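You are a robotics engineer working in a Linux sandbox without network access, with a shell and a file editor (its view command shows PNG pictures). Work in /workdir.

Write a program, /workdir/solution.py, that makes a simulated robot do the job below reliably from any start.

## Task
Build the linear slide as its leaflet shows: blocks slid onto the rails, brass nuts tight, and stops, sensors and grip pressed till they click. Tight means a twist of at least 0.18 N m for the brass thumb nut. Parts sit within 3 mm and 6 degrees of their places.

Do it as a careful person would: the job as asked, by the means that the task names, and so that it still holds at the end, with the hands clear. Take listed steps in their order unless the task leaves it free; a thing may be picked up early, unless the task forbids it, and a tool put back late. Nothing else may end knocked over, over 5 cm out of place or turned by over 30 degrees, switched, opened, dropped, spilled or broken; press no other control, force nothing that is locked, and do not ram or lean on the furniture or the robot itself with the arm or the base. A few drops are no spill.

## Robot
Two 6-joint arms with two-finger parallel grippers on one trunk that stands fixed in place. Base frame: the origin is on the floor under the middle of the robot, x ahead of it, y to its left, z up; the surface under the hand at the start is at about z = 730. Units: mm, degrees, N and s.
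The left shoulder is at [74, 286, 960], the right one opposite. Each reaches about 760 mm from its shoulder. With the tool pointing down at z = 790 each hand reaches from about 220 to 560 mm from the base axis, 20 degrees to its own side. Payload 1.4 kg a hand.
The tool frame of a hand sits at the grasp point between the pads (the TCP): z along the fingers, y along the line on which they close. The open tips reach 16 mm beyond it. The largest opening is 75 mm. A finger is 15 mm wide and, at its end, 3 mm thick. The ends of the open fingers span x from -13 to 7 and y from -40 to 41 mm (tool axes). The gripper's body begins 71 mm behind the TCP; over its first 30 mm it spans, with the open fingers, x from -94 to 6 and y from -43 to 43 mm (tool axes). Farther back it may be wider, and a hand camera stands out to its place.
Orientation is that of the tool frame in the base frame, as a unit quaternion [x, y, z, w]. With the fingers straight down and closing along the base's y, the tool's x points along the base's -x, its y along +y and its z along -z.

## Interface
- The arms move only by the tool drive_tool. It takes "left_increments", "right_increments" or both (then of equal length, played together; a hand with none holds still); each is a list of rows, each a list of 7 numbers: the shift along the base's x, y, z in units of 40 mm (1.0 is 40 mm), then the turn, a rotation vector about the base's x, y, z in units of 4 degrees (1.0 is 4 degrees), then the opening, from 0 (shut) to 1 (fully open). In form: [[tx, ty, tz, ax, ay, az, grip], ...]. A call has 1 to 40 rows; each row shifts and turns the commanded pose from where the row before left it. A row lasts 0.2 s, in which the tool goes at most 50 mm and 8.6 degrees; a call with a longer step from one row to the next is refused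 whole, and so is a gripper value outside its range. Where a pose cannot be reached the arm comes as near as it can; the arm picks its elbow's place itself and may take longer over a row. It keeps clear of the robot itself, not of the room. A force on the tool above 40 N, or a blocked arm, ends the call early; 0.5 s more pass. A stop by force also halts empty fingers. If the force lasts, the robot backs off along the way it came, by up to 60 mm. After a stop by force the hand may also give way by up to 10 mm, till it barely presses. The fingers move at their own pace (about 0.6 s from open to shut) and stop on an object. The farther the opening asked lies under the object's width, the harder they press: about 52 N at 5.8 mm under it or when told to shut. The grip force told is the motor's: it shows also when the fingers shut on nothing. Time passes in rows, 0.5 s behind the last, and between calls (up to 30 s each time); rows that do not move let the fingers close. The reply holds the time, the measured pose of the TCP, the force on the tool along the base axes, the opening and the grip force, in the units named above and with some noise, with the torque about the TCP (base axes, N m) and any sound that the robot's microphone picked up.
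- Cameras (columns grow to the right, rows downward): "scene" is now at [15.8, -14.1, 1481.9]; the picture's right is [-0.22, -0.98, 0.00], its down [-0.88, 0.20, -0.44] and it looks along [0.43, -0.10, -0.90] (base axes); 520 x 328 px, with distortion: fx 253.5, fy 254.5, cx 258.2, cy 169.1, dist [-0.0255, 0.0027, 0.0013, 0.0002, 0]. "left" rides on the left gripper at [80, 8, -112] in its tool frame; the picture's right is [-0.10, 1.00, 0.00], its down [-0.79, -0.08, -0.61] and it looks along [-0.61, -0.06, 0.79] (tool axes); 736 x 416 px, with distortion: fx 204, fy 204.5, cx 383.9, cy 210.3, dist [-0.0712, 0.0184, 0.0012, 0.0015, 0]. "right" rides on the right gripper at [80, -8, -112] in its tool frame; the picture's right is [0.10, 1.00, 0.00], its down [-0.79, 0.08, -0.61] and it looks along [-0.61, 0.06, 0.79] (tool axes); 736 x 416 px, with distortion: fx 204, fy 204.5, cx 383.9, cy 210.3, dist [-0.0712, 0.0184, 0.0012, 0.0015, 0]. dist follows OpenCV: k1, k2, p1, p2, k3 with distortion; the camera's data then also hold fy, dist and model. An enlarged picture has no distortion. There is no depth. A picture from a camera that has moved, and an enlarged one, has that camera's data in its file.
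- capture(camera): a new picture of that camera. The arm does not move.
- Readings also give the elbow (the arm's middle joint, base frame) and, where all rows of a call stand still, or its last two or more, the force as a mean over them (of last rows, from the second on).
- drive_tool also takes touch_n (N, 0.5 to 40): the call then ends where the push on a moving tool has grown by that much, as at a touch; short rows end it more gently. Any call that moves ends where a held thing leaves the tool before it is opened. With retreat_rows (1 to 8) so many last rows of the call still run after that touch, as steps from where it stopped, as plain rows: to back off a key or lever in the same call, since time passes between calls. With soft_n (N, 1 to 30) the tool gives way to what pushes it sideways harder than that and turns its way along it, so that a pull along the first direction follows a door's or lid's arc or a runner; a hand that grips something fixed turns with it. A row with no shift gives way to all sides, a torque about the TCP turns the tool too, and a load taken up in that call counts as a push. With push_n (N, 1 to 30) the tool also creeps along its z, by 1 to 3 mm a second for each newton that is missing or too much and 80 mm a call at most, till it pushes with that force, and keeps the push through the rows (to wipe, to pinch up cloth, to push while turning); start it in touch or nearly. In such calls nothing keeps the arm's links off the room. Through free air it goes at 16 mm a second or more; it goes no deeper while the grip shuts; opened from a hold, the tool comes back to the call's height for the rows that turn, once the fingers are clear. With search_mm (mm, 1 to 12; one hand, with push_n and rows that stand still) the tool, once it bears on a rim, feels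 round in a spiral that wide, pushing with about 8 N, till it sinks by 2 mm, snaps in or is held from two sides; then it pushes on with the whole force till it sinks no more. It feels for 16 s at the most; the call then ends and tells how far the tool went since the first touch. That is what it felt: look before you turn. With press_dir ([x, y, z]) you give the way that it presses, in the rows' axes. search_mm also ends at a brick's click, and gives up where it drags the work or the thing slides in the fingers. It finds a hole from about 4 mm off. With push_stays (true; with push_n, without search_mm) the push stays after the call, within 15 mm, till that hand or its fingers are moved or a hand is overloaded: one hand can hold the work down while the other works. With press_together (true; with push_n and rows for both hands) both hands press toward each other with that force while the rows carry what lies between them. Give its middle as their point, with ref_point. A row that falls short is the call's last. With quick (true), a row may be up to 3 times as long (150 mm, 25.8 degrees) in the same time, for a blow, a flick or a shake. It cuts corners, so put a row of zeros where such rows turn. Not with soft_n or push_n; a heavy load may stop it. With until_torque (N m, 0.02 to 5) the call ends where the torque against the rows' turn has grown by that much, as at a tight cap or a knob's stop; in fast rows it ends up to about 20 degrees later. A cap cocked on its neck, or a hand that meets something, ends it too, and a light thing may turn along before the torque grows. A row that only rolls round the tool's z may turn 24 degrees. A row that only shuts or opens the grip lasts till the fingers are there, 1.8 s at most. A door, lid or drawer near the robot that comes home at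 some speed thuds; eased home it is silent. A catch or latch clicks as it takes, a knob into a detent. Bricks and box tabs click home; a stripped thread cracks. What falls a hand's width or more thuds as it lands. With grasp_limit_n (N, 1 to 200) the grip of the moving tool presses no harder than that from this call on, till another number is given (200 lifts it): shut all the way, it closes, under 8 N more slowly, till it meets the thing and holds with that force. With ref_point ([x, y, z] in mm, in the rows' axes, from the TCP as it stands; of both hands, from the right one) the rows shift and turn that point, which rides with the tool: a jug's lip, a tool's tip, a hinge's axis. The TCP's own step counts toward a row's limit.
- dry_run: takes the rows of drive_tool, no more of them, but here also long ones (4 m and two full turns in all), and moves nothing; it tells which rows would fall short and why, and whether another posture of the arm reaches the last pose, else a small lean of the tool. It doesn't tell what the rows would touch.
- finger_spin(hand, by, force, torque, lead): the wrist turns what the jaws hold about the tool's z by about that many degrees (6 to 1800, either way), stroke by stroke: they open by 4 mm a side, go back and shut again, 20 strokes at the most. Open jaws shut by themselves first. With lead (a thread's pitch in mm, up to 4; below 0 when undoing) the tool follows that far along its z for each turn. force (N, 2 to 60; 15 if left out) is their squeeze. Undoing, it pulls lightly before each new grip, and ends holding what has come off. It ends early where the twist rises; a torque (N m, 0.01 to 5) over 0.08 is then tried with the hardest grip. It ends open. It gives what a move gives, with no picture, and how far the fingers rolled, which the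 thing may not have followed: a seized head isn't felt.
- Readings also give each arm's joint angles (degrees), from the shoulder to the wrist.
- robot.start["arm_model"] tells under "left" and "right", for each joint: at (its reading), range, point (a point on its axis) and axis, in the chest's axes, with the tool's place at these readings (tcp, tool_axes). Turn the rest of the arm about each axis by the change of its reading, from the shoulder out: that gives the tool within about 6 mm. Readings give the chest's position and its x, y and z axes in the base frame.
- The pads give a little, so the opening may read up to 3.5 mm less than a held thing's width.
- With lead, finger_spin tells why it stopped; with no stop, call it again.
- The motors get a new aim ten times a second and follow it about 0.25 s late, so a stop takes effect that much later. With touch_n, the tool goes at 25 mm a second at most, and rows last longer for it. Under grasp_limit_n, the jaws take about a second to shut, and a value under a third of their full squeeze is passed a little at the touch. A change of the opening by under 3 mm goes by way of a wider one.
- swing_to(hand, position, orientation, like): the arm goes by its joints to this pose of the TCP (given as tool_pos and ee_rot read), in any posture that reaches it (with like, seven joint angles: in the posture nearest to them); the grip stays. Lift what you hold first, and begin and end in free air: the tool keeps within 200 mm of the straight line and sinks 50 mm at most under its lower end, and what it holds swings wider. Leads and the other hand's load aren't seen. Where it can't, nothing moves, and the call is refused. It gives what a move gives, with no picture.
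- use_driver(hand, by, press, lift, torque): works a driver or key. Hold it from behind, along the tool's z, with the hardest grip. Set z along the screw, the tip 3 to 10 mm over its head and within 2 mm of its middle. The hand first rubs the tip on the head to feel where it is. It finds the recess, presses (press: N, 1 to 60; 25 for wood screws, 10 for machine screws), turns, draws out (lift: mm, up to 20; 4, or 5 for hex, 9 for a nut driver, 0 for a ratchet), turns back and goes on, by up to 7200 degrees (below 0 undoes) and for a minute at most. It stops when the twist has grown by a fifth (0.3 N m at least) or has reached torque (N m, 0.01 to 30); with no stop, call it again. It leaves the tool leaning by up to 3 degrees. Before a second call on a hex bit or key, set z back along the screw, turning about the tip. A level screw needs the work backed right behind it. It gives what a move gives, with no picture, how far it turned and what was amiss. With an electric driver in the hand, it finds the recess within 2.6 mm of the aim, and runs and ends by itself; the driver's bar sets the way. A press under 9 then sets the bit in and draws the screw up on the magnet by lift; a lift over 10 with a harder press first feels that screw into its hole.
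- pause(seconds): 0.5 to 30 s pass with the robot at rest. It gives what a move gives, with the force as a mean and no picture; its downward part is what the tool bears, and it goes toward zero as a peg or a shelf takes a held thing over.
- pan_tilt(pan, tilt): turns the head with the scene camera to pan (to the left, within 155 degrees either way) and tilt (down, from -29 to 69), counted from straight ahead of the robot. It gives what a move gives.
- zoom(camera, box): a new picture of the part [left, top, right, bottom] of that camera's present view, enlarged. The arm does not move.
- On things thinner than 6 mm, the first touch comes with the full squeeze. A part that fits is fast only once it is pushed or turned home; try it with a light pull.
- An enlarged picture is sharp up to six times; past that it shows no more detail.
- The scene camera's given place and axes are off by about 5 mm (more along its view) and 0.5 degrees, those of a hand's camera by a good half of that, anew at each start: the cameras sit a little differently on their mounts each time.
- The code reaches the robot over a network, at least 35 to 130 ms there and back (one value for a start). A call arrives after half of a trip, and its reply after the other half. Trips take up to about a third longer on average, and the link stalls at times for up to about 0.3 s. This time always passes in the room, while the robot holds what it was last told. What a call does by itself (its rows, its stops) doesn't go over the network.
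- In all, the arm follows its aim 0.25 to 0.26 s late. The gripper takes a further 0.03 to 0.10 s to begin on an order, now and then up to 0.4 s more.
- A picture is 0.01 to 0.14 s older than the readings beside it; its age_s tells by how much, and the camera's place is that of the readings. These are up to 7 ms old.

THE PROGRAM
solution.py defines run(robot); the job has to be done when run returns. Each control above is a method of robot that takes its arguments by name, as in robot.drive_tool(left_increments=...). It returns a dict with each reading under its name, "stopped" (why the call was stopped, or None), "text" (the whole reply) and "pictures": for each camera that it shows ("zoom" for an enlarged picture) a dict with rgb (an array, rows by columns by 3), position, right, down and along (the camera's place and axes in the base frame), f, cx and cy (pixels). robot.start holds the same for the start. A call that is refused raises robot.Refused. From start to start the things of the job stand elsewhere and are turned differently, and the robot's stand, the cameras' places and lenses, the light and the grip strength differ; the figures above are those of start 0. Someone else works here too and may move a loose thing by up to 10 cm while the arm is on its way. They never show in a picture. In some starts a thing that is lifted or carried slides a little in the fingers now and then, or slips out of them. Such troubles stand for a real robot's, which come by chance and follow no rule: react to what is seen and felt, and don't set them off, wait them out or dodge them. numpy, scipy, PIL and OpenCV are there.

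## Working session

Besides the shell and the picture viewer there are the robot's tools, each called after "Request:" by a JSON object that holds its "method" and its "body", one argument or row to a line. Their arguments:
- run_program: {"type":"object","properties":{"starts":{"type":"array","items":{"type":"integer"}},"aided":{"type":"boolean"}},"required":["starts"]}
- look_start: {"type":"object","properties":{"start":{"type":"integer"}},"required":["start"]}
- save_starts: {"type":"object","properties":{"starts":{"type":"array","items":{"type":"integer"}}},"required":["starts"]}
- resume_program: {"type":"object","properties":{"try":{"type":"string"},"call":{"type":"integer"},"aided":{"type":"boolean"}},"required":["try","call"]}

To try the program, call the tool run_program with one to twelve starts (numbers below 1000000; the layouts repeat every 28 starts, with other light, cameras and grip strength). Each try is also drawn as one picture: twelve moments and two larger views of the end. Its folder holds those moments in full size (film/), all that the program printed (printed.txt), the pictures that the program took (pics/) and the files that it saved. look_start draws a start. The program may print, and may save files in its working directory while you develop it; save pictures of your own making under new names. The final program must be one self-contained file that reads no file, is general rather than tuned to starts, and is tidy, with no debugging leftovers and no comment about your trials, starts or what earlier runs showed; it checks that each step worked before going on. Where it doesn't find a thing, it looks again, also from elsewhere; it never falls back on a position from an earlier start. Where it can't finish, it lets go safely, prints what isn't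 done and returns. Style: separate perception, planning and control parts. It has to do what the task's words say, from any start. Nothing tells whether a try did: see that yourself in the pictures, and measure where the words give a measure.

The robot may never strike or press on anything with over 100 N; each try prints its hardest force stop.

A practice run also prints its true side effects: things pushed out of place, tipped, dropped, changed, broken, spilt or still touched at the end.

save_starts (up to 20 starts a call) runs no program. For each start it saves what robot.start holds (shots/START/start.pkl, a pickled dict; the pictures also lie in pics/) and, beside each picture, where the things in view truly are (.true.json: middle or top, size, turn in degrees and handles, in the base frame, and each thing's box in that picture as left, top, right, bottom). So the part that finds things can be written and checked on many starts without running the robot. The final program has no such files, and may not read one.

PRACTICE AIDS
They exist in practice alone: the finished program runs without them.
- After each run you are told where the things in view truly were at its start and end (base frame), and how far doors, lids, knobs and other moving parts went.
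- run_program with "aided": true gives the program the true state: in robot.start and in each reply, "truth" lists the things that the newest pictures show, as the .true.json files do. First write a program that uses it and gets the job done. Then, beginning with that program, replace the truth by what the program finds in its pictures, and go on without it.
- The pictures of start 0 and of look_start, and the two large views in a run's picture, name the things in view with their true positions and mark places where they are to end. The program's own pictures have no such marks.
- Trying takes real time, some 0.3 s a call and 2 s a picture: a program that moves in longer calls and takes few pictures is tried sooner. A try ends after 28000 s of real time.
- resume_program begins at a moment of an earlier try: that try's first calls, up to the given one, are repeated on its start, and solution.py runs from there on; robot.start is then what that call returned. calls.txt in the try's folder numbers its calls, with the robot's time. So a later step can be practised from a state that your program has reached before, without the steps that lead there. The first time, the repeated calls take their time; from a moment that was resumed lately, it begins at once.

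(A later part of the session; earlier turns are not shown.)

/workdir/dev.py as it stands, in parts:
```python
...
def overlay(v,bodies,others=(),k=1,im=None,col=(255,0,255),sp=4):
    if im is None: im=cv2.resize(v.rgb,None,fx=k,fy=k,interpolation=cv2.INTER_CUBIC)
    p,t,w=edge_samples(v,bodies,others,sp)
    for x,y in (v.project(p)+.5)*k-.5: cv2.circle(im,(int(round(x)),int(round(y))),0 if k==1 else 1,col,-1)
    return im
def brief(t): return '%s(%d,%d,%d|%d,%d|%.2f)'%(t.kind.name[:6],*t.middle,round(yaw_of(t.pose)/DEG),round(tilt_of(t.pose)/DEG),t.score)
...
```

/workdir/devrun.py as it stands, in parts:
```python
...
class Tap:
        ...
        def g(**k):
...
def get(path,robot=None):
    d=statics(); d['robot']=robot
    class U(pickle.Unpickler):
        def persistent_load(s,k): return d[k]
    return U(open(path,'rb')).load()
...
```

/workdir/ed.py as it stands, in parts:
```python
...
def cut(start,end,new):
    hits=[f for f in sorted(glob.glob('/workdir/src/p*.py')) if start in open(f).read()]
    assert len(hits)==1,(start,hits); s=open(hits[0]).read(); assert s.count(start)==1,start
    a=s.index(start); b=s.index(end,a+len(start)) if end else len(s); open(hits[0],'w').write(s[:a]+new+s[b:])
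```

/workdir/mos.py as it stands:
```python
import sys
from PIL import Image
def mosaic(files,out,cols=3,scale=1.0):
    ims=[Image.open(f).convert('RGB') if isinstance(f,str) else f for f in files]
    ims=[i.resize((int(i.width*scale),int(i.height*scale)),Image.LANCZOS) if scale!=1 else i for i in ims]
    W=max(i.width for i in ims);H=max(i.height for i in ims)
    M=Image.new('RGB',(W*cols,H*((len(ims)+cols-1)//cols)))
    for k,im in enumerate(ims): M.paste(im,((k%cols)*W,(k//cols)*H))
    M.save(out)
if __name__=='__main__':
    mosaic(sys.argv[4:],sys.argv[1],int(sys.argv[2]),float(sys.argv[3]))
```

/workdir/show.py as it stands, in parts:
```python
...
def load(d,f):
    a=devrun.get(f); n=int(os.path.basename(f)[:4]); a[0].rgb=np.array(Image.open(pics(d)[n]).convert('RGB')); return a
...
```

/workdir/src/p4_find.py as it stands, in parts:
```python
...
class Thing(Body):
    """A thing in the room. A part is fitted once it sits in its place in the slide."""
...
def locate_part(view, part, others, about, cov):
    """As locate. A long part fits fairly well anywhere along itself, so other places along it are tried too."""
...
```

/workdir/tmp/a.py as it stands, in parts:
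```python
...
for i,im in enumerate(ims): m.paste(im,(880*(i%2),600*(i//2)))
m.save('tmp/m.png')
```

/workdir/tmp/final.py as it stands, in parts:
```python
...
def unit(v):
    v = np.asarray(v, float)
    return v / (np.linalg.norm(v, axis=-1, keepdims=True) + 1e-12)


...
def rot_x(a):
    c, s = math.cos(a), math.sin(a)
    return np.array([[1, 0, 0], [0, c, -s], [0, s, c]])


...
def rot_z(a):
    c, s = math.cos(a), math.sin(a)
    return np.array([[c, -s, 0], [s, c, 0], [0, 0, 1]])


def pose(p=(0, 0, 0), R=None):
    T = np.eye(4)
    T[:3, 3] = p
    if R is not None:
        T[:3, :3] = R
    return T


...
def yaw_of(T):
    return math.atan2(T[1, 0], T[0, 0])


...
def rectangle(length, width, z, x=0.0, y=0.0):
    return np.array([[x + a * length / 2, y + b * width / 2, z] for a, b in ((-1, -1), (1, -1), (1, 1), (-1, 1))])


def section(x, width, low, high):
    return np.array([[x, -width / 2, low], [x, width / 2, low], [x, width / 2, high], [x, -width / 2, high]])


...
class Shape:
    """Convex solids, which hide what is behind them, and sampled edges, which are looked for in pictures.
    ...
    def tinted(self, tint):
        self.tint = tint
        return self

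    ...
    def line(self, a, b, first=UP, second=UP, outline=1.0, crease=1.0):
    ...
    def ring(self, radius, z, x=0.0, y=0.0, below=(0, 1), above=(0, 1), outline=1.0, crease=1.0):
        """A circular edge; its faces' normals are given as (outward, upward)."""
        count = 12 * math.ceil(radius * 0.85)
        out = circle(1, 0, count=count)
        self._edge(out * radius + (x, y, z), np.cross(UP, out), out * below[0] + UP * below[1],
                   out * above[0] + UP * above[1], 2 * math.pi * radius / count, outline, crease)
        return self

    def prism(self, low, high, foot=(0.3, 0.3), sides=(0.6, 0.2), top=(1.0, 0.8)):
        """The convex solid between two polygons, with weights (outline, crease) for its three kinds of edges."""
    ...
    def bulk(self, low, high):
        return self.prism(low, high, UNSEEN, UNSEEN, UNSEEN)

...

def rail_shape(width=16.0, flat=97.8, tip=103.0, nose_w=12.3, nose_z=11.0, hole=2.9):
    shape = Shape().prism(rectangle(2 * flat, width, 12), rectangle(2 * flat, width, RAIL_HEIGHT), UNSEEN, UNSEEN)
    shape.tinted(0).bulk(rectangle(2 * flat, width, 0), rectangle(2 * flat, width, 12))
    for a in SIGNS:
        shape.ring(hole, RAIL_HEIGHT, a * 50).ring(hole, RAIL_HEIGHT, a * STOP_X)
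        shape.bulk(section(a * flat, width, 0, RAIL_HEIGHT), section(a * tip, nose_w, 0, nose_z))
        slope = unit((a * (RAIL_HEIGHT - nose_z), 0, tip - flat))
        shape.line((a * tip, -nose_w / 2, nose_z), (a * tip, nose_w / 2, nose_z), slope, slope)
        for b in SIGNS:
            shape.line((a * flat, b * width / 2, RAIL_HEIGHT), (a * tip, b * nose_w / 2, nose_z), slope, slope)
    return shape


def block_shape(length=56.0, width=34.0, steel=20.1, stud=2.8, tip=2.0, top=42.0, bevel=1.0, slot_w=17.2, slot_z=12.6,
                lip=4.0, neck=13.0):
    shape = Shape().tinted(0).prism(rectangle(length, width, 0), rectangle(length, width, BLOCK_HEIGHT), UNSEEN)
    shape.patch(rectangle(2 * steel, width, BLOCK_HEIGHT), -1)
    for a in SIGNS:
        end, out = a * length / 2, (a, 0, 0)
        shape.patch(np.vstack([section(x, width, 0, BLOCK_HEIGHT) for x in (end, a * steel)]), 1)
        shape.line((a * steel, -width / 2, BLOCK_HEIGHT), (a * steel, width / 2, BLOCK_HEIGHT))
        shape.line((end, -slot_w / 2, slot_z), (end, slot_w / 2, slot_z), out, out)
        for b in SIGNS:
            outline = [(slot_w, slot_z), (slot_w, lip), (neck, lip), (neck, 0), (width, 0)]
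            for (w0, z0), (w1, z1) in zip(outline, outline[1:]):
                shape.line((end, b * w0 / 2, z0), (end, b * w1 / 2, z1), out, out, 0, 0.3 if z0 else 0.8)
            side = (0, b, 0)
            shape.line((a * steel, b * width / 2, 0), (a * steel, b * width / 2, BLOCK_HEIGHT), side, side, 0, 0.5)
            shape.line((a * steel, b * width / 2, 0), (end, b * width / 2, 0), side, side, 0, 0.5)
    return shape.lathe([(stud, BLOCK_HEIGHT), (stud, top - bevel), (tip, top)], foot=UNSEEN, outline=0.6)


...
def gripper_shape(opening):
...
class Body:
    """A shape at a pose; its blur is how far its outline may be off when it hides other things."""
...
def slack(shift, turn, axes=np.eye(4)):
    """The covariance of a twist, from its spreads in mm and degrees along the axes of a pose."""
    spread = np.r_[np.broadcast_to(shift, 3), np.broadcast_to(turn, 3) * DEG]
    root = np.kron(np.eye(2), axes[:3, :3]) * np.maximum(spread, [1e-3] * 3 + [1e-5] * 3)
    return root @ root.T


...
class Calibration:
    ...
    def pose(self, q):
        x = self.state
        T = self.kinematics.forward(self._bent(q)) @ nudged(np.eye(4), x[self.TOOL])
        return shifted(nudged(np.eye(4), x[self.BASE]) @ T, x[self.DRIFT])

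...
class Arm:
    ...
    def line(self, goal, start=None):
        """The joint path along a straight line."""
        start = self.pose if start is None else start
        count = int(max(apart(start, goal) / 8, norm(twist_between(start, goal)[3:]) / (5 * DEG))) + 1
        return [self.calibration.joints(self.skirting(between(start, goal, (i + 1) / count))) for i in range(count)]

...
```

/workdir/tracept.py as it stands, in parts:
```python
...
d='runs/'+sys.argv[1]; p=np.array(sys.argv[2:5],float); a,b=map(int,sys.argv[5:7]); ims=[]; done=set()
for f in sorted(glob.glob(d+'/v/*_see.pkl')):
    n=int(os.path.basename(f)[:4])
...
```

```bash
cd /workdir && cat src/p5_arm.py
```

```text
# ---------------------------------------------------------------------------------------------------
# Control: one soft arm
# ---------------------------------------------------------------------------------------------------

class Trouble(Exception):
    """A step did not go as planned."""


class Stopped(Trouble):
    """The robot has ended a move by itself."""


class Lost(Trouble):
    """A part is not where it should be."""

    def __init__(self, part, how):
        super().__init__(f"the {part.kind.name} {how}")
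        self.part = part


def required(result, task):
    if not result:
        raise Trouble(f"could not {task}")
    return result


class Calibration:
    """A Kalman filter that learns from pictures where the tool truly is for given joint readings."""

    OFFSET, BACKLASH, SAG, TOOL, BASE = np.s_[0:6], np.s_[6:12], np.s_[12:15], np.s_[15:21], np.s_[21:27]
    PLAY, DRIFT, PASSING = np.s_[27:33], np.s_[33:36], np.s_[27:36]
    SPREAD = np.r_[np.r_[1.2, 1.6, 2, 3, 2.5, 3, [0.07] * 6, 0.6, 0.6, 0.8] * DEG, [0.8] * 3, [0.4 * DEG] * 3,
                   6, 6, 1.5, np.r_[0.15, 0.15, 0.6, 0.12, 0.05, 0.05, 0.15, 0.15, 0.15] * DEG, [0.6] * 3]

    def __init__(self, kinematics):
        self.kinematics = kinematics
        self.state, self.cov = np.zeros(36), np.diag(self.SPREAD ** 2)
        self.state[self.BACKLASH] = -np.array([0.18, 0.06, 0.02, 0.08, 0.05, 0.06]) * DEG
        self.side = np.zeros(6)

    def _loads(self, q):
        T, points, axes = self.kinematics.chain(q)
        return np.cross(axes[1:4], apply(T, (-44, 0, -100)) - points[1:4])[:, 2] / (-450, -280, -140)

    def _bent(self, q):
        x = self.state
        bent = q + x[self.OFFSET] + x[self.BACKLASH] * self.side + x[self.PLAY]
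        bent[1:4] += x[self.SAG] * self._loads(q)
        return bent

    def pose(self, q):
        x = self.state
        T = self.kinematics.forward(self._bent(q)) @ nudged(np.eye(4), x[self.TOOL])
        return shifted(nudged(np.eye(4), x[self.BASE]) @ T, x[self.DRIFT])

    def jacobian(self, q, at=(0, 0, 0)):
        return self.kinematics.jacobian(self._bent(q), at)

    def unplaced(self, T):
        """Poses as the bare kinematics have them, without the errors at their two ends."""
        x = self.state
        return inv(nudged(np.eye(4), x[self.BASE])) @ shifted(T, -x[self.DRIFT]) @ inv(nudged(np.eye(4), x[self.TOOL]))

    def rough_joints(self, T):
        q = self.kinematics.inverse(self.unplaced(T))[0] - self.state[self.OFFSET]
        q[..., 1:4] -= self.state[self.SAG] * self._loads(q.reshape(-1, 6).mean(0))
        return q

    def joints(self, T):
        """The readings at which the tool truly has a pose."""
        q = self.rough_joints(T)
        return q + self.kinematics.inverse(self.unplaced(T))[0] - self._bent(q)

    def moved(self, by):
        self.side = np.clip(self.side + by / (0.2 * DEG), -1, 1)
        kept = np.ones(36)
        kept[self.PASSING] = 0.98 * math.exp(-norm(by) / (20 * DEG))
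        self.state = self.state * kept
        self.cov = self.cov * np.outer(kept, kept) + np.diag((1 - kept ** 2) * self.SPREAD ** 2)

    def rates(self, q, point):
        """The twist about a point that each state gives to the tool."""
        T = self.pose(q)
        J = self.jacobian(q, apply(inv(T), point))

        def lever(origin):
            return np.block([[np.eye(3), np.cross(np.eye(3), point - origin).T], [np.zeros((3, 3)), np.eye(3)]])

        return np.hstack([J, J * self.side, J[:, 1:4] * self._loads(q), lever(T[:3, 3]) @ np.kron(np.eye(2), T[:3, :3]),
                          lever(np.zeros(3)), J, np.eye(6)[:, :3]])

    def learn(self, rates, expected, twist, left):
        """Takes in a measured twist whose covariance has shrunk from expected to left."""
        gain = self.cov @ rates.T @ np.linalg.inv(expected)
        self.state = self.state + gain @ twist
        self.cov = self.cov - gain @ (expected - left) @ gain.T
        self.cov = (self.cov + self.cov.T) / 2


class Arm:
    """Moves an arm joint by joint. A joint stays put until its aim leads it by enough to overcome its friction."""

    STIFFNESS = np.array([80, 80, 80, 10, 10, 10]) * 1000.0
    LEAST_STEP = np.array([0.1, 0.12, 0.15, 0.03, 0.04, 0.1]) * DEG
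    LEADS = np.array([[-0.45, -1.9, -1.05, -0.95, -0.75, -0.85], [0.45, 1.35, 1.05, 0.95, 0.75, 0.85]]) * DEG

    def __init__(self, robot, hand, ears):
        self.robot, self.hand, self.ears, self.side = robot, hand, ears, 1 if hand == "left" else -1
        self.kinematics = Kinematics(hand)
        self.calibration = Calibration(self.kinematics)
        self.leads = self.LEADS.copy()
        self.opening = self.width = robot.start[hand + "_gripper_width"]
        self.q = self._joints_in(robot.start)
        self.command = self.kinematics.forward(self.q)
        self.lens = View(robot.start["pictures"][hand])
        self.mount = inv(self.command) @ self.lens.told
        self.held = self.in_hand = self.taken_from = None
        self.aim, self.readings = self.q, robot.start[hand + "_joint angles"]
        self.astray = False

    @property
    def pose(self):
        return self.calibration.pose(self.q)

    def _joints_in(self, reply):
        """The joint readings, made finer by the reading of the tool's pose."""
        q = self.kinematics.from_readings(reply[self.hand + "_joint angles"])
        read = pose(reply[self.hand + "_tool_pos"], quat_matrix(reply[self.hand + "_ee_rot"]))
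        weights = 1 / np.r_[[0.1] * 3, [0.05 * DEG] * 3, [0.03 * DEG] * 6]
        rates = np.vstack([self.kinematics.jacobian(q), np.eye(6)]) * weights[:, None]
        misses = np.r_[twist_between(self.kinematics.forward(q), read), np.zeros(6)] * weights
        return q + np.linalg.lstsq(rates, misses, rcond=None)[0]

    def arrive(self, q):
        self.calibration.moved(q - self.q)
        self.q = q
        self.carry_along()

    def carry_along(self):
        if self.held is not None:
            self.held.pose = self.pose @ self.in_hand

    def bracing(self, q, force=(0, 0, 0)):
        """How far the aims must lead for the pinch to give a force and to bear its load."""
        torques = self.kinematics.jacobian(q, PINCH)[:3].T @ force
        if self.held is not None:
            middle = apply(self.in_hand, self.held.kind.middle)
            torques = torques + self.kinematics.jacobian(q, middle)[2] * self.held.kind.weight
        return torques / self.STIFFNESS

    def lead(self, ways):
        """The lead for joints that go up (1), go down (-1) or rest (0)."""
        return self.leads.mean(0) + np.asarray(ways) * (self.leads[1] - self.leads[0]) / 2

    def resting_aim(self):
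        return self.q + self.lead(0) + self.bracing(self.q)

    def _take_in(self, reply):
        self.arrive(self._joints_in(reply))
        self.width, self.readings = reply[self.hand + "_gripper_width"], reply[self.hand + "_joint angles"]
        self.ears.listen(reply)
        self.astray = bool(reply["stopped"]) or any(cue in reply["text"] for cue in ("out of reach", "the measured"))

    def aim_anew(self):
        """Sets the robot's aim afresh to where the arm rests; any stop or shortfall leaves that aim unknown."""
        aim = self.resting_aim()
        command = self.kinematics.forward(aim)
        try:
            self._take_in(self.robot.swing_to(hand=self.hand, position=command[:3, 3].tolist(),
                                              orientation=quaternion(command).tolist(), like=list(self.readings)))
        except self.robot.Refused:
            note("RESYNC refused", self.astray)  # dev
            if not self.astray:
                return
            aim, command = self.q, self.kinematics.forward(self.q)
        note("RESYNC", not self.astray, (self.resting_aim() - aim) / DEG, level=int(not self.astray and norm(self.resting_aim() - aim) < 0.3 * DEG))  # dev
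        self.aim, self.command = aim, command

    def play(self, aims, openings=None, **options):
        """Sends joint aims, one to a row, as rows of tool increments."""
        rows = []
        for aim, self.opening in zip(aims, np.broadcast_to(self.opening if openings is None else openings, len(aims))):
            goal = self.kinematics.forward(aim)
            step = twist_between(self.command, goal)
            count = math.ceil(max(norm(step[:3]) / 49, norm(step[3:]) / (8.5 * DEG), 1))
            row = np.r_[step[:3] / 40 / count, step[3:] / (4 * DEG) / count, min(self.opening / FULL_OPENING, 1)]
            rows += [row.tolist()] * count
            self.aim, self.command = aim, goal
        for first in range(0, len(rows), 40):
            was_astray, was_wide, lost = self.astray, self.width, None
            try:
                reply = self.robot.drive_tool(**{self.hand + "_increments": rows[first:first + 40]}, **options)
            except self.robot.Refused as refusal:
                self.astray = True
                self.aim_anew()
                raise Stopped(str(refusal)) from refusal
            self._take_in(reply)
            stop = reply["stopped"] or (self.astray and f"the {self.hand} arm fell short")
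            if self.held is not None and (self.width < 1.5 or "left the tool" in (stop or "")):
                lost, self.held = self.held, None
            elif self.held is not None and self.width < was_wide - 4:
                self.in_hand = inv(self.pose) @ raised(self.held.pose, -20 * (self.width < 8))
                stop = f"the {self.held.kind.name} has slid in the fingers"
            self.astray |= was_astray
            if self.astray:
                self.aim_anew()
            if lost is not None:
                raise Lost(lost, "slipped out of the fingers")
            if stop:
                raise Stopped(stop)

    def timed(self, path, pace):
        """Points of a joint path, at most pace mm apart and closer near its ends."""
        poses = [self.kinematics.forward(q) for q in path]
        steps = np.array([twist_between(a, b) for a, b in zip(poses, poses[1:])])
        lengths = np.maximum(np.linalg.norm(steps[:, :3], axis=1) / pace,
                             np.linalg.norm(steps[:, 3:], axis=1) / (min(pace / 2, 8) * DEG))
        marks = np.r_[0, np.cumsum(lengths + 1e-9)]
        shares = [0.6, 0.2] if marks[-1] < 0.8 else [0.45] + [1.0] * math.ceil(marks[-1] - 1.2) + [0.55, 0.2]
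        at = np.cumsum(shares) / sum(shares) * marks[-1]
        return np.column_stack([np.interp(at, marks, column) for column in np.transpose(path)])

    def follow(self, path, pace=12.0, opening=None, free=True, force=(0, 0, 0), tries=3):
        """Goes along a joint path, and in free air learns from where it ends how much lead each joint needs."""
        start = self.q
        path = np.vstack([start, path])
        idle = np.abs(path - start).max(0) < self.LEAST_STEP
        path[:, idle] = start[idle]
        ways, run, aims, last = np.zeros(6), np.zeros(6), [], start
        for q in self.timed(path, pace):
            step, last = q - last, q
            ways = np.where(np.abs(step) > np.where(ways == 0, 0, 0.03 * DEG), np.sign(step), ways)
            run = np.where(run * ways < 0, 0, run) + step
            aims.append(q + self.lead(ways) + self.bracing(q, force))
        self.arrive(last - run)
        try:
            self.play(aims + aims[-1:], opening)
        except Stopped as stop:
            # At full stretch the lead alone can be taken for a blocked arm.
            note("STOPPED", stop, (last - self.q) / DEG)  # dev
            if "blocked" not in str(stop) or tries == 1:
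                raise
            rest = path[np.linalg.norm(path[:-1] - self.q, axis=1).argmin() + 1:]
            if apart(self.kinematics.forward(last), self.kinematics.forward(self.q)) > 6:
                self.follow(rest, pace, opening, False, force, tries - 1)
            return
        note("follow", self.hand[0], "run", run / DEG, "miss", (last - self.q) / DEG, "lead", self.lead(ways) / DEG, "q", self.q / DEG, pace, free, self.held and self.held.kind.name, level=1)  # dev
        if free:
            miss = np.clip(last - self.q, -0.8 * DEG, 0.8 * DEG)
            for row, way in enumerate(SIGNS):
                self.leads[row] += np.where(ways == way, 0.25, 0.08 * np.abs(ways)) * miss * (1 if pace < 20 else 0.5)
            self.leads = np.clip(self.leads, self.LEADS - 0.6 * DEG, self.LEADS + 0.6 * DEG)

    def trim(self, step, loaded=False):
        """A small step of some joints. One that has stuck gets more lead; if loaded, the others keep up their push."""
        rest = self.aim if loaded else self.resting_aim()
        fresh = self.q + self.lead(np.sign(step)) + self.bracing(self.q)
        kept = np.where(step > 0, np.maximum(fresh, self.aim), np.minimum(fresh, self.aim))
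        aim, goal = np.where(np.abs(step) < self.LEAST_STEP, rest, kept + step), self.q + step
        with contextlib.suppress(Stopped):
            self.play([aim - step / 4, aim, aim])
        note("trim", self.hand[0], step / DEG, (goal - self.q) / DEG, (kept - fresh) / DEG, level=1)  # dev

    def trunk_gaps(self, tools, opening):
        """How far poses are from those that the controller refuses as too near the trunk. It goes by its readings."""
        read = np.array([self.kinematics.forward(q) for q in self.calibration.rough_joints(tools)])
        return TRUNK.gaps(read, guard_balls(round(opening)))

    def skirting(self, T):
        """A pose over the mat, moved ahead as far as it takes to pass the trunk."""
        margin = min(0.6 * (apply(T, TIP)[2] - MAT_Z - 12), 18)
        for _ in range(4 if T[0, 3] < 350 else 0):
            T = shifted(T, (max(margin - self.trunk_gaps(T[None], self.width)[0], 0), 0, 0))
        return T

    def line(self, goal, start=None):
        """The joint path along a straight line."""
        start = self.pose if start is None else start
        count = int(max(apart(start, goal) / 8, norm(twist_between(start, goal)[3:]) / (5 * DEG))) + 1
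        return [self.calibration.joints(self.skirting(between(start, goal, (i + 1) / count))) for i in range(count)]

    def glide(self, goal, **manner):
        self.follow(self.line(goal), **manner)

    def shove(self, start, shift):
        """Goes slowly from a pose by a shift, in stages, and gives up when the hand lags as if against a jam."""
        count = math.ceil(norm(shift) / 30)
        for stage in range(count):
            goal = shifted(start, shift * (stage + 1) / count)
            self.follow(self.line(goal), pace=8.0, free=False)
            note(" shove", twist_between(self.pose @ pose(TIP), goal @ pose(TIP))[:3])  # dev
            if apart(self.pose, goal) > 15:
                self.play([self.resting_aim()] * 2)
                break

    def wrist_step(self, miss, at, along, yaw_matters):
        """The wrist's turn that removes a miss of a tool point, as far as it lies across a direction."""
        across = np.eye(3) - np.outer(along, along)
        weights = np.zeros((6, 6))
        weights[:3, :3] = across / 0.15
        weights[3:, 3:] = np.diag([1 / 1.5, 1 / 1.5, 1 / (0.15 if yaw_matters else 1.0)]) / DEG
        J = self.calibration.jacobian(self.q, at)
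        return np.r_[0, 0, 0, np.linalg.lstsq(weights @ J[:, 3:], weights @ miss, rcond=None)[0]]

    def sinking_way(self, at):
        """The direction in which a tool point sinks when only the shoulder turns."""
        return unit(self.calibration.jacobian(self.q, at)[:3, 1])

    def shoulder_step(self, depth):
        """The turn of the shoulder alone that lowers the pinch by a depth."""
        return np.eye(6)[1] * -depth / self.calibration.jacobian(self.q, PINCH)[2, 1]

    def dip(self, depth):
        """Lowers the tool along the sinking way, on which no other joint can jerk it aside."""
        self.follow([self.q + self.shoulder_step(depth)], pace=4.0, free=False)

    def press(self, force, wiggle=0.0):
        """Builds up a downward force, holds it while the wrist may wiggle, and takes it off again."""
        rest = self.resting_aim()
        full = self.q + self.lead((0, 1, 0, 0, 0, 0)) + self.bracing(self.q, -UP * force)
        ramp = [rest + share * (full - rest) for share in np.linspace(0, 1, int(force / 5) + 3)[1:]]
        angles = np.arange(0, 720 if wiggle else 0, 60) * DEG
        swirl = [full + np.r_[0, 0, 0, math.cos(angle), math.sin(angle), 0] * wiggle for angle in angles]
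        with contextlib.suppress(Stopped):
            self.play(ramp + swirl + [full] * 2)
        note("  force", force, self.robot.last[self.hand + "_contact_force"], (full - self.q) / DEG, apply(self.pose, PINCH))  # dev
        self.play([(full + self.resting_aim()) / 2, self.resting_aim()])

    def rock(self, force, turn):
        """Twists what the fingers hold to and fro about the upright while they give a force, and ends at a turn."""
        rest = self.resting_aim() + self.bracing(self.q, force)
        way = self.kinematics.jacobian(self.q)[5] * self.STIFFNESS[5] / self.STIFFNESS * np.sign(turn)
        with contextlib.suppress(Stopped):
            self.play([rest + way * angle * DEG for angle in (-3, -3, 3, 3, min(abs(turn) / DEG, 2))])

    def twist(self):
        """The clockwise twist in N m that the hand gives about the upright, from the lag of its roll less friction."""
        lag = self.q[5] + self.LEADS[0, 5] - self.aim[5]
        return lag * self.STIFFNESS[5] / 1000 * -self.pose[2, 2]

    def set_fingers(self, opening, **options):
        self.play([self.resting_aim()] * 3, [self.opening, opening, opening], **options)

    def settle(self, goal, across, height, free=True):
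        """Brings the pinch to a goal, first with the whole arm and then with the wrist, which moves more finely."""
        goal = self.skirting(goal)
        for _ in range(5):
            miss = twist_between(self.pose @ pose(PINCH), goal @ pose(PINCH))
            if abs(miss[2]) > height or norm(miss[:2]) > 6 or norm(miss[3:]) > 4 * DEG:
                self.glide(goal, free=free)
            elif norm(miss[:2]) > across or abs(miss[5]) > 1.5 * DEG:
                self.trim(self.wrist_step(miss, PINCH, UP, True), loaded=not free)
            else:
                break
        note(" settle", twist_between(self.pose @ pose(PINCH), goal @ pose(PINCH))[:3], _)  # dev
        required(apart(self.pose, goal) < 9, f"bring the {self.hand} hand to its place")
```

```bash
cd /workdir && cat ed.py; cat dev.py | head -40; cp -r src old/src_039; cat > tmp/e.py <<'E'
from ed import *
cut('def rail_shape(','def block_shape(','''def rail_shape(width=16.0, foot=12.0, neck=6.0, flat=97.8, tip=103.0, nose_w=12.3, nose_z=11.0, hole=2.9):
    shape = Shape().prism(rectangle(2 * flat, width, 12), rectangle(2 * flat, width, RAIL_HEIGHT), UNSEEN, UNSEEN)
    shape.tinted(0).bulk(rectangle(2 * flat, width, neck), rectangle(2 * flat, width, 12))
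    shape.bulk(rectangle(2 * tip, foot, 0), rectangle(2 * tip, foot, neck))
    for a in SIGNS:
        for x in (a * 50, a * STOP_X):
            shape.ring(hole, RAIL_HEIGHT, x).ring(hole, 0, x, below=(0, -1), above=(0, -1))
        under = unit((0, a * 0.45, -0.89))
        for y, z in ((a * width / 2, neck), (a * foot / 2, 0)):
            shape.line((-flat, y, z), (flat, y, z), under, under)
        shape.bulk(section(a * flat, width, neck, RAIL_HEIGHT), section(a * tip, nose_w, neck, nose_z))
        slope = unit((a * (RAIL_HEIGHT - nose_z), 0, tip - flat))
        shape.line((a * tip, -nose_w / 2, nose_z), (a * tip, nose_w / 2, nose_z), slope, slope)
        for b in SIGNS:
            shape.line((a * flat, b * width / 2, RAIL_HEIGHT), (a * tip, b * nose_w / 2, nose_z), slope, slope)
    return shape


''')
E
./P tmp/e.py
cat > c31.py <<'E'
"""c31.py run lo hi: rail hypotheses on the recorded close looks"""
from dev import *
import devrun,show
from mos import mosaic
def looks(run,lo,hi,name='rail'):
    d='runs/'+run; seen=set()
    for f in sorted(glob.glob(d+'/v/*_see.pkl')):
        n=int(os.path.basename(f)[:4])
        if lo<=n<=hi:
            a=devrun.get(f)
            if len(a[1])==1 and a[1][0].kind.name==name:
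                a=show.load(d,f)
                for t in a[1]+a[2]:
                    if hasattr(t,'kind'): t.shape=t.kind.shape
                yield n,a[0],a[1][0],a[2]+[Body(gripper_shape(round(a[4])),a[3],1.5)]
if __name__=='__main__':
  ims=[]
  for n,view,part,others in looks(sys.argv[1],int(sys.argv[2]),int(sys.argv[3])):
    out=[]; R0=rot_z(yaw_of(part.pose))
    for roll in (0,90,-90,72,-72,180):
        R=R0@rot_x(roll*DEG); g=Thing(RAIL,pose(part.middle-R@RAIL.middle,R))
        fit=locate_part(view,g,others,g.middle,slack((4,3,3),(1,2,4),pose(R=R0)))
        out.append((fit.support,roll,fit.count,Thing(RAIL,fit.motion@g.pose)))
    print(n,brief(part),' '.join('%d:%.2f/%d'%(r,s,c) for s,r,c,t in out))
    b=max(out[1:],key=lambda o:o[0]); im=overlay(view,[b[3]],others); cv2.putText(im,'%d %d'%(n,b[1]),(5,18),0,.6,(255,255,255),2); ims.append(Image.fromarray(im))
  mosaic(ims[::max(1,len(ims)//6)][:6],'tmp/m.png',2)
E
for k in 51 47 54; do ./P c31.py 039_start$k 0 424; done
```

```text
import glob
def rep(old,new,count=1):
    hits=[f for f in sorted(glob.glob('/workdir/src/p*.py')) if old in open(f).read()]
    n=sum(open(f).read().count(old) for f in hits)
    if n!=count: print('!!! %d matches for: %s'%(n,old[:70])); return
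    for f in hits: s=open(f).read(); open(f,'w').write(s.replace(old,new))
def cut(start,end,new):
    hits=[f for f in sorted(glob.glob('/workdir/src/p*.py')) if start in open(f).read()]
    assert len(hits)==1,(start,hits); s=open(hits[0]).read(); assert s.count(start)==1,start
    a=s.index(start); b=s.index(end,a+len(start)) if end else len(s); open(hits[0],'w').write(s[:a]+new+s[b:])
import json,pickle,sys,glob,os,time
from PIL import Image
for f in sorted(glob.glob('/workdir/src/p*.py')): exec(compile(open(f).read(),f,'exec'))
np.set_printoptions(precision=2,suppress=True,linewidth=170)
def load_pic(png):
    d=json.load(open(png[:-4]+'.json')); d['rgb']=np.array(Image.open(png).convert('RGB')); return d
def save(im,name='m'): Image.fromarray(im).save(f'/workdir/tmp/{name}.png')
def overlay(v,bodies,others=(),k=1,im=None,col=(255,0,255),sp=4):
    if im is None: im=cv2.resize(v.rgb,None,fx=k,fy=k,interpolation=cv2.INTER_CUBIC)
    p,t,w=edge_samples(v,bodies,others,sp)
    for x,y in (v.project(p)+.5)*k-.5: cv2.circle(im,(int(round(x)),int(round(y))),0 if k==1 else 1,col,-1)
    return im
def brief(t): return '%s(%d,%d,%d|%d,%d|%.2f)'%(t.kind.name[:6],*t.middle,round(yaw_of(t.pose)/DEG),round(tilt_of(t.pose)/DEG),t.score)
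def note(*a,level=0): print(*a)
def dump(*a): pass
World.misses=[];World.stale=False
30 rail(273,-90,742|-94,1|1.00) 0:1.00/255 90:0.70/290 -90:0.62/320 72:0.58/417 -72:0.53/234 180:0.58/476
32 rail(276,-83,736|-94,0|1.00) 0:1.00/232 90:0.70/268 -90:0.69/242 72:0.48/351 -72:0.49/204 180:0.55/412
34 rail(277,-83,736|-94,0|1.00) 0:1.00/224 90:0.67/276 -90:0.65/274 72:0.44/262 -72:0.54/206 180:0.57/396
43 rail(409,-65,745|-91,5|1.00) 0:0.94/245 90:0.64/308 -90:0.64/280 72:0.49/286 -72:0.77/100 180:0.89/437
46 rail(410,-66,746|-91,6|1.00) 0:0.92/228 90:0.64/280 -90:0.64/283 72:0.59/127 -72:0.57/214 180:0.86/404
52 rail(409,-66,745|-91,7|1.00) 0:0.93/220 90:0.67/250 -90:0.68/245 72:0.67/125 -72:0.52/133 180:0.89/388
94 rail(431,-18,745|88,22|1.00) 0:0.59/232 90:0.90/291 -90:0.59/160 72:0.84/117 -72:0.60/322 180:0.55/452
96 rail(435,-17,744|89,22|1.00) 0:0.84/232 90:0.91/345 -90:0.75/228 72:0.79/320 -72:0.94/88 180:0.81/441
117 rail(431,-12,762|90,1|1.00) 0:0.77/217 90:0.77/276 -90:0.64/293 72:0.88/225 -72:0.66/231 180:0.62/342
121 rail(431,-14,761|89,2|1.00) 0:0.78/173 90:0.75/248 -90:0.62/247 72:0.83/190 -72:0.78/250 180:0.79/333
126 rail(431,-12,759|89,3|1.00) 0:0.75/186 90:0.87/237 -90:0.79/262 72:0.85/182 -72:0.68/189 180:0.65/393
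137 rail(432,-32,768|-91,3|1.00) 0:0.81/261 90:0.69/278 -90:0.84/321 72:0.83/431 -72:0.86/238 180:0.59/474
141 rail(432,-31,767|-91,2|1.00) 0:0.84/232 90:0.67/211 -90:0.81/313 72:0.84/376 -72:0.87/187 180:0.68/507
143 rail(432,-30,765|-91,1|1.00) 0:0.84/204 90:0.67/277 -90:0.78/272 72:0.84/349 -72:0.83/201 180:0.67/428
166 rail(432,-22,747|-90,18|1.00) 0:0.81/200 90:0.80/242 -90:0.75/237 72:0.94/126 -72:0.90/65 180:0.52/382
169 rail(430,-25,743|-90,20|1.00) 0:0.83/163 90:0.82/90 -90:0.78/216 72:0.98/48 -72:0.93/114 180:0.64/327
187 rail(428,-24,756|89,2|1.00) 0:0.82/153 90:0.81/150 -90:0.64/230 72:0.93/183 -72:0.79/139 180:0.78/297
190 rail(429,-24,756|89,3|1.00) 0:0.80/140 90:0.94/63 -90:0.70/186 72:0.89/190 -72:0.86/172 180:0.66/239
207 rail(428,-17,755|89,7|1.00) 0:0.80/380 90:0.89/519 -90:0.81/344 72:0.96/500 -72:0.75/383 180:0.60/605
209 rail(425,-17,752|90,16|1.00) 0:0.68/349 90:0.74/667 -90:0.71/361 72:0.96/495 -72:0.70/377 180:0.89/627
221 rail(384,-16,755|89,5|1.00) 0:0.78/382 90:0.97/498 -90:0.84/319 72:0.97/475 -72:0.67/363 180:0.67/468
226 rail(387,-16,752|-91,25|1.00) 0:0.54/245 90:0.74/325 -90:0.80/307 72:0.66/406 -72:0.70/160 180:0.48/465
229 rail(390,-25,753|-90,48|1.00) 0:0.80/247 90:0.66/232 -90:0.89/349 72:0.80/208 -72:0.90/311 180:0.64/361
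246 rail(386,-25,746|90,19|1.00) 0:0.86/117 90:0.76/267 -90:0.72/264 72:0.87/99 -72:0.81/212 180:0.71/173
248 rail(389,-29,745|90,26|1.00) 0:0.87/160 90:0.96/226 -90:0.90/133 72:0.89/223 -72:0.93/70 180:0.71/370
265 rail(388,-20,748|-90,23|1.00) 0:0.74/116 90:0.74/330 -90:0.71/330 72:0.64/293 -72:0.74/193 180:0.67/209
268 rail(392,-21,743|-90,38|1.00) 0:0.84/185 90:0.96/81 -90:0.92/333 72:0.79/101 -72:0.89/304 180:0.59/225
275 rail(382,-20,740|90,12|1.00) 0:0.00/0 90:0.97/289 -90:0.94/342 72:0.93/107 -72:0.97/203 180:0.80/130
281 rail(387,-15,741|89,11|1.00) 0:0.88/203 90:0.90/262 -90:0.78/268 72:0.80/265 -72:0.98/73 180:0.76/368
25 rail(326,20,740|89,1|1.00) 0:1.00/232 90:0.62/261 -90:0.65/279 72:0.51/196 -72:0.47/254 180:0.56/427
28 rail(327,14,736|89,0|1.00) 0:1.00/221 90:0.64/236 -90:0.64/247 72:0.49/181 -72:0.60/151 180:0.71/312
33 rail(327,14,736|89,0|1.00) 0:1.00/229 90:0.70/201 -90:0.65/234 72:0.48/171 -72:0.59/143 180:0.69/356
54 rail(380,-8,736|90,0|1.00) 0:1.00/255 90:0.67/253 -90:0.65/313 72:0.49/223 -72:0.51/426 180:0.63/454
56 rail(381,-8,737|90,0|1.00) 0:0.99/243 90:0.67/277 -90:0.66/275 72:0.49/212 -72:0.49/383 180:0.64/432
59 rail(380,-7,736|90,0|1.00) 0:1.00/235 90:0.66/279 -90:0.65/279 72:0.48/206 -72:0.49/331 180:0.64/415
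68 rail(398,5,736|90,1|1.00) 0:0.98/58 90:0.93/59 -90:0.94/76 72:0.00/0 -72:1.00/10 180:0.00/0
70 rail(398,4,735|90,5|1.00) 0:0.80/39 90:0.94/32 -90:0.93/51 72:0.00/0 -72:0.91/45 180:0.59/71
86 rail(403,6,746|91,13|1.00) 0:0.76/352 90:0.69/657 -90:0.83/359 72:0.70/464 -72:0.75/345 180:0.70/594
89 rail(398,4,743|90,13|1.00) 0:0.76/381 90:0.68/672 -90:0.80/355 72:0.71/478 -72:0.77/362 180:0.72/611
95 rail(366,5,745|91,12|1.00) 0:0.37/372 90:0.24/633 -90:0.30/356 72:0.30/488 -72:0.30/369 180:0.23/646
124 rail(406,9,735|88,4|1.00) 0:0.62/203 90:0.31/471 -90:0.89/350 72:0.46/586 -72:0.82/363 180:0.51/460
126 rail(406,10,734|85,15|1.00) 0:0.67/103 90:0.30/475 -90:0.34/349 72:0.31/503 -72:0.93/360 180:0.28/486
216 rail(399,2,740|90,33|1.00) 0:0.63/237 90:0.65/293 -90:0.78/304 72:0.79/222 -72:0.61/253 180:0.47/447
219 rail(398,4,746|93,31|1.00) 0:0.60/277 90:0.63/261 -90:0.25/215 72:0.65/289 -72:0.27/218 180:0.46/423
223 rail(399,0,745|93,30|1.00) 0:0.72/207 90:0.67/269 -90:0.33/201 72:0.29/296 -72:0.86/169 180:0.22/395
30 rail(280,-41,741|-90,1|1.00) 0:1.00/233 90:0.67/282 -90:0.66/243 72:0.51/270 -72:0.51/198 180:0.59/429
33 rail(280,-36,737|-90,0|1.00) 0:1.00/218 90:0.67/250 -90:0.65/234 72:0.61/166 -72:0.49/181 180:0.67/358
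37 rail(280,-36,737|-90,0|1.00) 0:1.00/210 90:0.69/239 -90:0.64/173 72:0.59/167 -72:0.50/174 180:0.73/304
59 rail(380,-59,739|94,1|1.00) 0:0.99/243 90:0.64/238 -90:0.63/239 72:0.23/268 -72:0.47/202 180:0.61/363
61 rail(376,-63,737|94,0|1.00) 0:1.00/247 90:0.66/238 -90:0.66/240 72:0.62/56 -72:0.60/127 180:0.63/381
66 rail(375,-63,736|94,0|1.00) 0:0.96/249 90:0.70/200 -90:0.66/249 72:0.72/130 -72:0.77/116 180:0.69/346
95 rail(398,-47,728|99,17|1.00) 0:0.89/173 90:0.95/196 -90:0.99/131 72:0.95/120 -72:0.71/204 180:0.82/77
98 rail(397,-45,725|99,22|1.00) 0:0.87/161 90:0.93/207 -90:0.92/154 72:0.94/122 -72:0.91/139 180:0.76/347
120 rail(395,-56,733|-81,3|1.00) 0:0.72/271 90:0.80/326 -90:0.81/307 72:0.59/371 -72:0.80/223 180:0.65/436
138 rail(397,-60,743|99,1|1.00) 0:0.80/225 90:1.00/236 -90:0.86/182 72:0.79/197 -72:0.70/431 180:0.63/390
143 rail(397,-62,744|99,2|1.00) 0:0.77/194 90:0.93/214 -90:0.82/175 72:0.88/176 -72:0.74/353 180:0.59/371
149 rail(401,-62,751|98,4|1.00) 0:0.80/201 90:0.85/256 -90:0.74/171 72:0.89/165 -72:0.73/244 180:0.57/307
171 rail(395,-54,740|-81,3|1.00) 0:0.78/162 90:0.80/281 -90:0.92/335 72:0.67/276 -72:0.70/235 180:0.63/493
189 rail(396,-58,741|98,1|1.00) 0:0.81/170 90:0.84/121 -90:0.96/55 72:0.88/132 -72:0.69/255 180:0.69/97
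192 rail(395,-58,743|99,2|1.00) 0:0.81/140 90:0.79/178 -90:0.77/129 72:0.94/139 -72:0.78/267 180:0.57/282
204 rail(414,-160,745|98,5|1.00) 0:0.84/149 90:0.79/184 -90:0.68/196 72:0.80/67 -72:0.82/245 180:0.56/242
207 rail(412,-162,745|-82,4|1.00) 0:0.81/190 90:0.66/296 -90:0.84/254 72:0.80/361 -72:0.84/185 180:0.57/401
210 rail(413,-163,745|-82,4|1.00) 0:0.81/187 90:0.68/244 -90:0.83/250 72:0.77/340 -72:0.67/141 180:0.58/419
215 rail(416,-211,733|-82,6|1.00) 0:0.73/229 90:0.67/289 -90:0.89/305 72:0.87/217 -72:0.77/357 180:0.78/371
217 rail(414,-215,725|-81,28|1.00) 0:0.85/224 90:0.69/280 -90:0.78/280 72:0.55/217 -72:0.87/155 180:0.67/361
224 rail(420,-189,742|98,7|1.00) 0:0.81/159 90:0.76/229 -90:0.61/240 72:0.83/121 -72:0.74/161 180:0.79/315
227 rail(418,-191,738|98,12|1.00) 0:0.81/161 90:0.71/187 -90:0.64/215 72:0.88/99 -72:0.95/87 180:0.76/295
233 rail(418,-192,737|98,10|1.00) 0:0.81/152 90:0.77/177 -90:0.95/139 72:0.90/111 -72:0.86/93 180:0.77/320
326 rail(474,-65,746|95,5|1.00) 0:0.91/261 90:0.64/312 -90:0.68/280 72:0.83/89 -72:0.59/315 180:0.97/453
329 rail(473,-65,746|95,8|1.00) 0:0.87/256 90:0.70/277 -90:0.67/280 72:0.78/146 -72:0.74/154 180:0.99/431
335 rail(475,-66,748|96,26|1.00) 0:0.84/233 90:0.67/259 -90:0.62/259 72:0.62/197 -72:0.92/89 180:0.97/425
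406 rail(420,13,750|-82,0|1.00) 0:0.99/210 90:0.68/263 -90:0.64/244 72:0.47/315 -72:0.39/164 180:0.60/390
408 rail(420,13,750|-82,0|1.00) 0:1.00/213 90:0.66/263 -90:0.62/238 72:0.60/201 -72:0.48/191 180:0.60/384
410 rail(420,13,751|-82,0|1.00) 0:1.00/218 90:0.66/249 -90:0.63/207 72:0.60/180 -72:0.50/158 180:0.72/355
```

```bash
cd /workdir && cat > tmp/a.py <<'E'
from c31 import *
cases=[('039_start51',117,90),('039_start51',221,90),('039_start51',137,-90),('039_start54',138,90),('039_start54',171,-90),('039_start47',124,-90),('039_start51',43,180),('039_start54',329,180)]
ims=[]
for run,n,roll in cases:
    n,view,part,others=next(looks(run,n,n)); R0=rot_z(yaw_of(part.pose)); out=[]
    for neck in (5,6,6.5,7,8):
      for dr in (0,-18):
        if roll==180 and dr: continue
        R=R0@rot_x((roll+dr*np.sign(roll))*DEG); g=Thing(RAIL,pose(part.middle-R@RAIL.middle,R)); g.shape=rail_shape(neck=neck)
        fit=locate_part(view,g,others,g.middle,slack((4,4,6),(1,2,4),pose(R=R0)))
        t=Thing(RAIL,fit.motion@g.pose); t.shape=g.shape
        out.append((fit.count*(fit.support-.7),neck,dr,fit.support,fit.count,t))
    print(run,n,' '.join('%.1f%+d:%.2f/%d'%o[1:5] for o in out))
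    b=max(out,key=lambda o:o[0]); print('   ',b[1:3],brief(b[5])); ims.append(Image.fromarray(overlay(view,[b[5]],others)))
mosaic(ims,'tmp/m.png',2)
E
./P tmp/a.py
```

```text
039_start51 117 5.0+0:0.78/274 5.0-18:0.88/225 6.0+0:0.92/272 6.0-18:0.88/225 6.5+0:0.97/273 6.5-18:0.88/225 7.0+0:0.97/274 7.0-18:0.88/225 8.0+0:0.88/242 8.0-18:0.88/225
    (7, 0) rail(427,-12,745|89,89|1.00)
039_start51 221 5.0+0:0.83/463 5.0-18:0.92/176 6.0+0:0.96/498 6.0-18:0.96/472 6.5+0:0.96/498 6.5-18:0.98/445 7.0+0:0.96/498 7.0-18:0.96/467 8.0+0:0.84/497 8.0-18:0.96/461
    (6.5, 0) rail(384,-15,756|89,90|1.00)
039_start51 137 5.0+0:0.96/284 5.0-18:0.88/198 6.0+0:0.82/279 6.0-18:0.88/198 6.5+0:0.73/313 6.5-18:0.88/198 7.0+0:1.00/302 7.0-18:0.88/198 8.0+0:0.81/310 8.0-18:0.88/198
    (7, 0) rail(425,-32,738|-91,89|1.00)
039_start54 138 5.0+0:0.87/170 5.0-18:0.86/159 6.0+0:0.98/219 6.0-18:0.89/284 6.5+0:0.97/257 6.5-18:0.88/281 7.0+0:1.00/253 7.0-18:0.91/281 8.0+0:0.84/212 8.0-18:0.89/281
    (7, 0) rail(394,-60,724|99,89|1.00)
039_start54 171 5.0+0:0.71/305 5.0-18:0.87/175 6.0+0:0.93/280 6.0-18:0.87/175 6.5+0:1.00/302 6.5-18:0.87/175 7.0+0:1.00/305 7.0-18:0.87/175 8.0+0:0.76/325 8.0-18:0.85/236
    (7, 0) rail(392,-54,721|-81,89|1.00)
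039_start47 124 5.0+0:0.89/359 5.0-18:0.81/370 6.0+0:0.89/359 6.0-18:0.81/370 6.5+0:0.89/359 6.5-18:0.81/370 7.0+0:0.89/359 7.0-18:0.81/370 8.0+0:0.89/359 8.0-18:0.81/370
    (5, 0) rail(391,1,740|89,87|1.00)
039_start51 43 5.0+0:0.90/437 6.0+0:0.90/437 6.5+0:0.90/437 7.0+0:0.90/436 8.0+0:0.90/436
    (6.5, 0) rail(409,-63,748|-91,180|1.00)
039_start54 329 5.0+0:0.96/431 6.0+0:0.99/431 6.5+0:0.99/430 7.0+0:0.98/430 8.0+0:0.98/430
    (6, 0) rail(472,-68,748|95,178|1.00)
```

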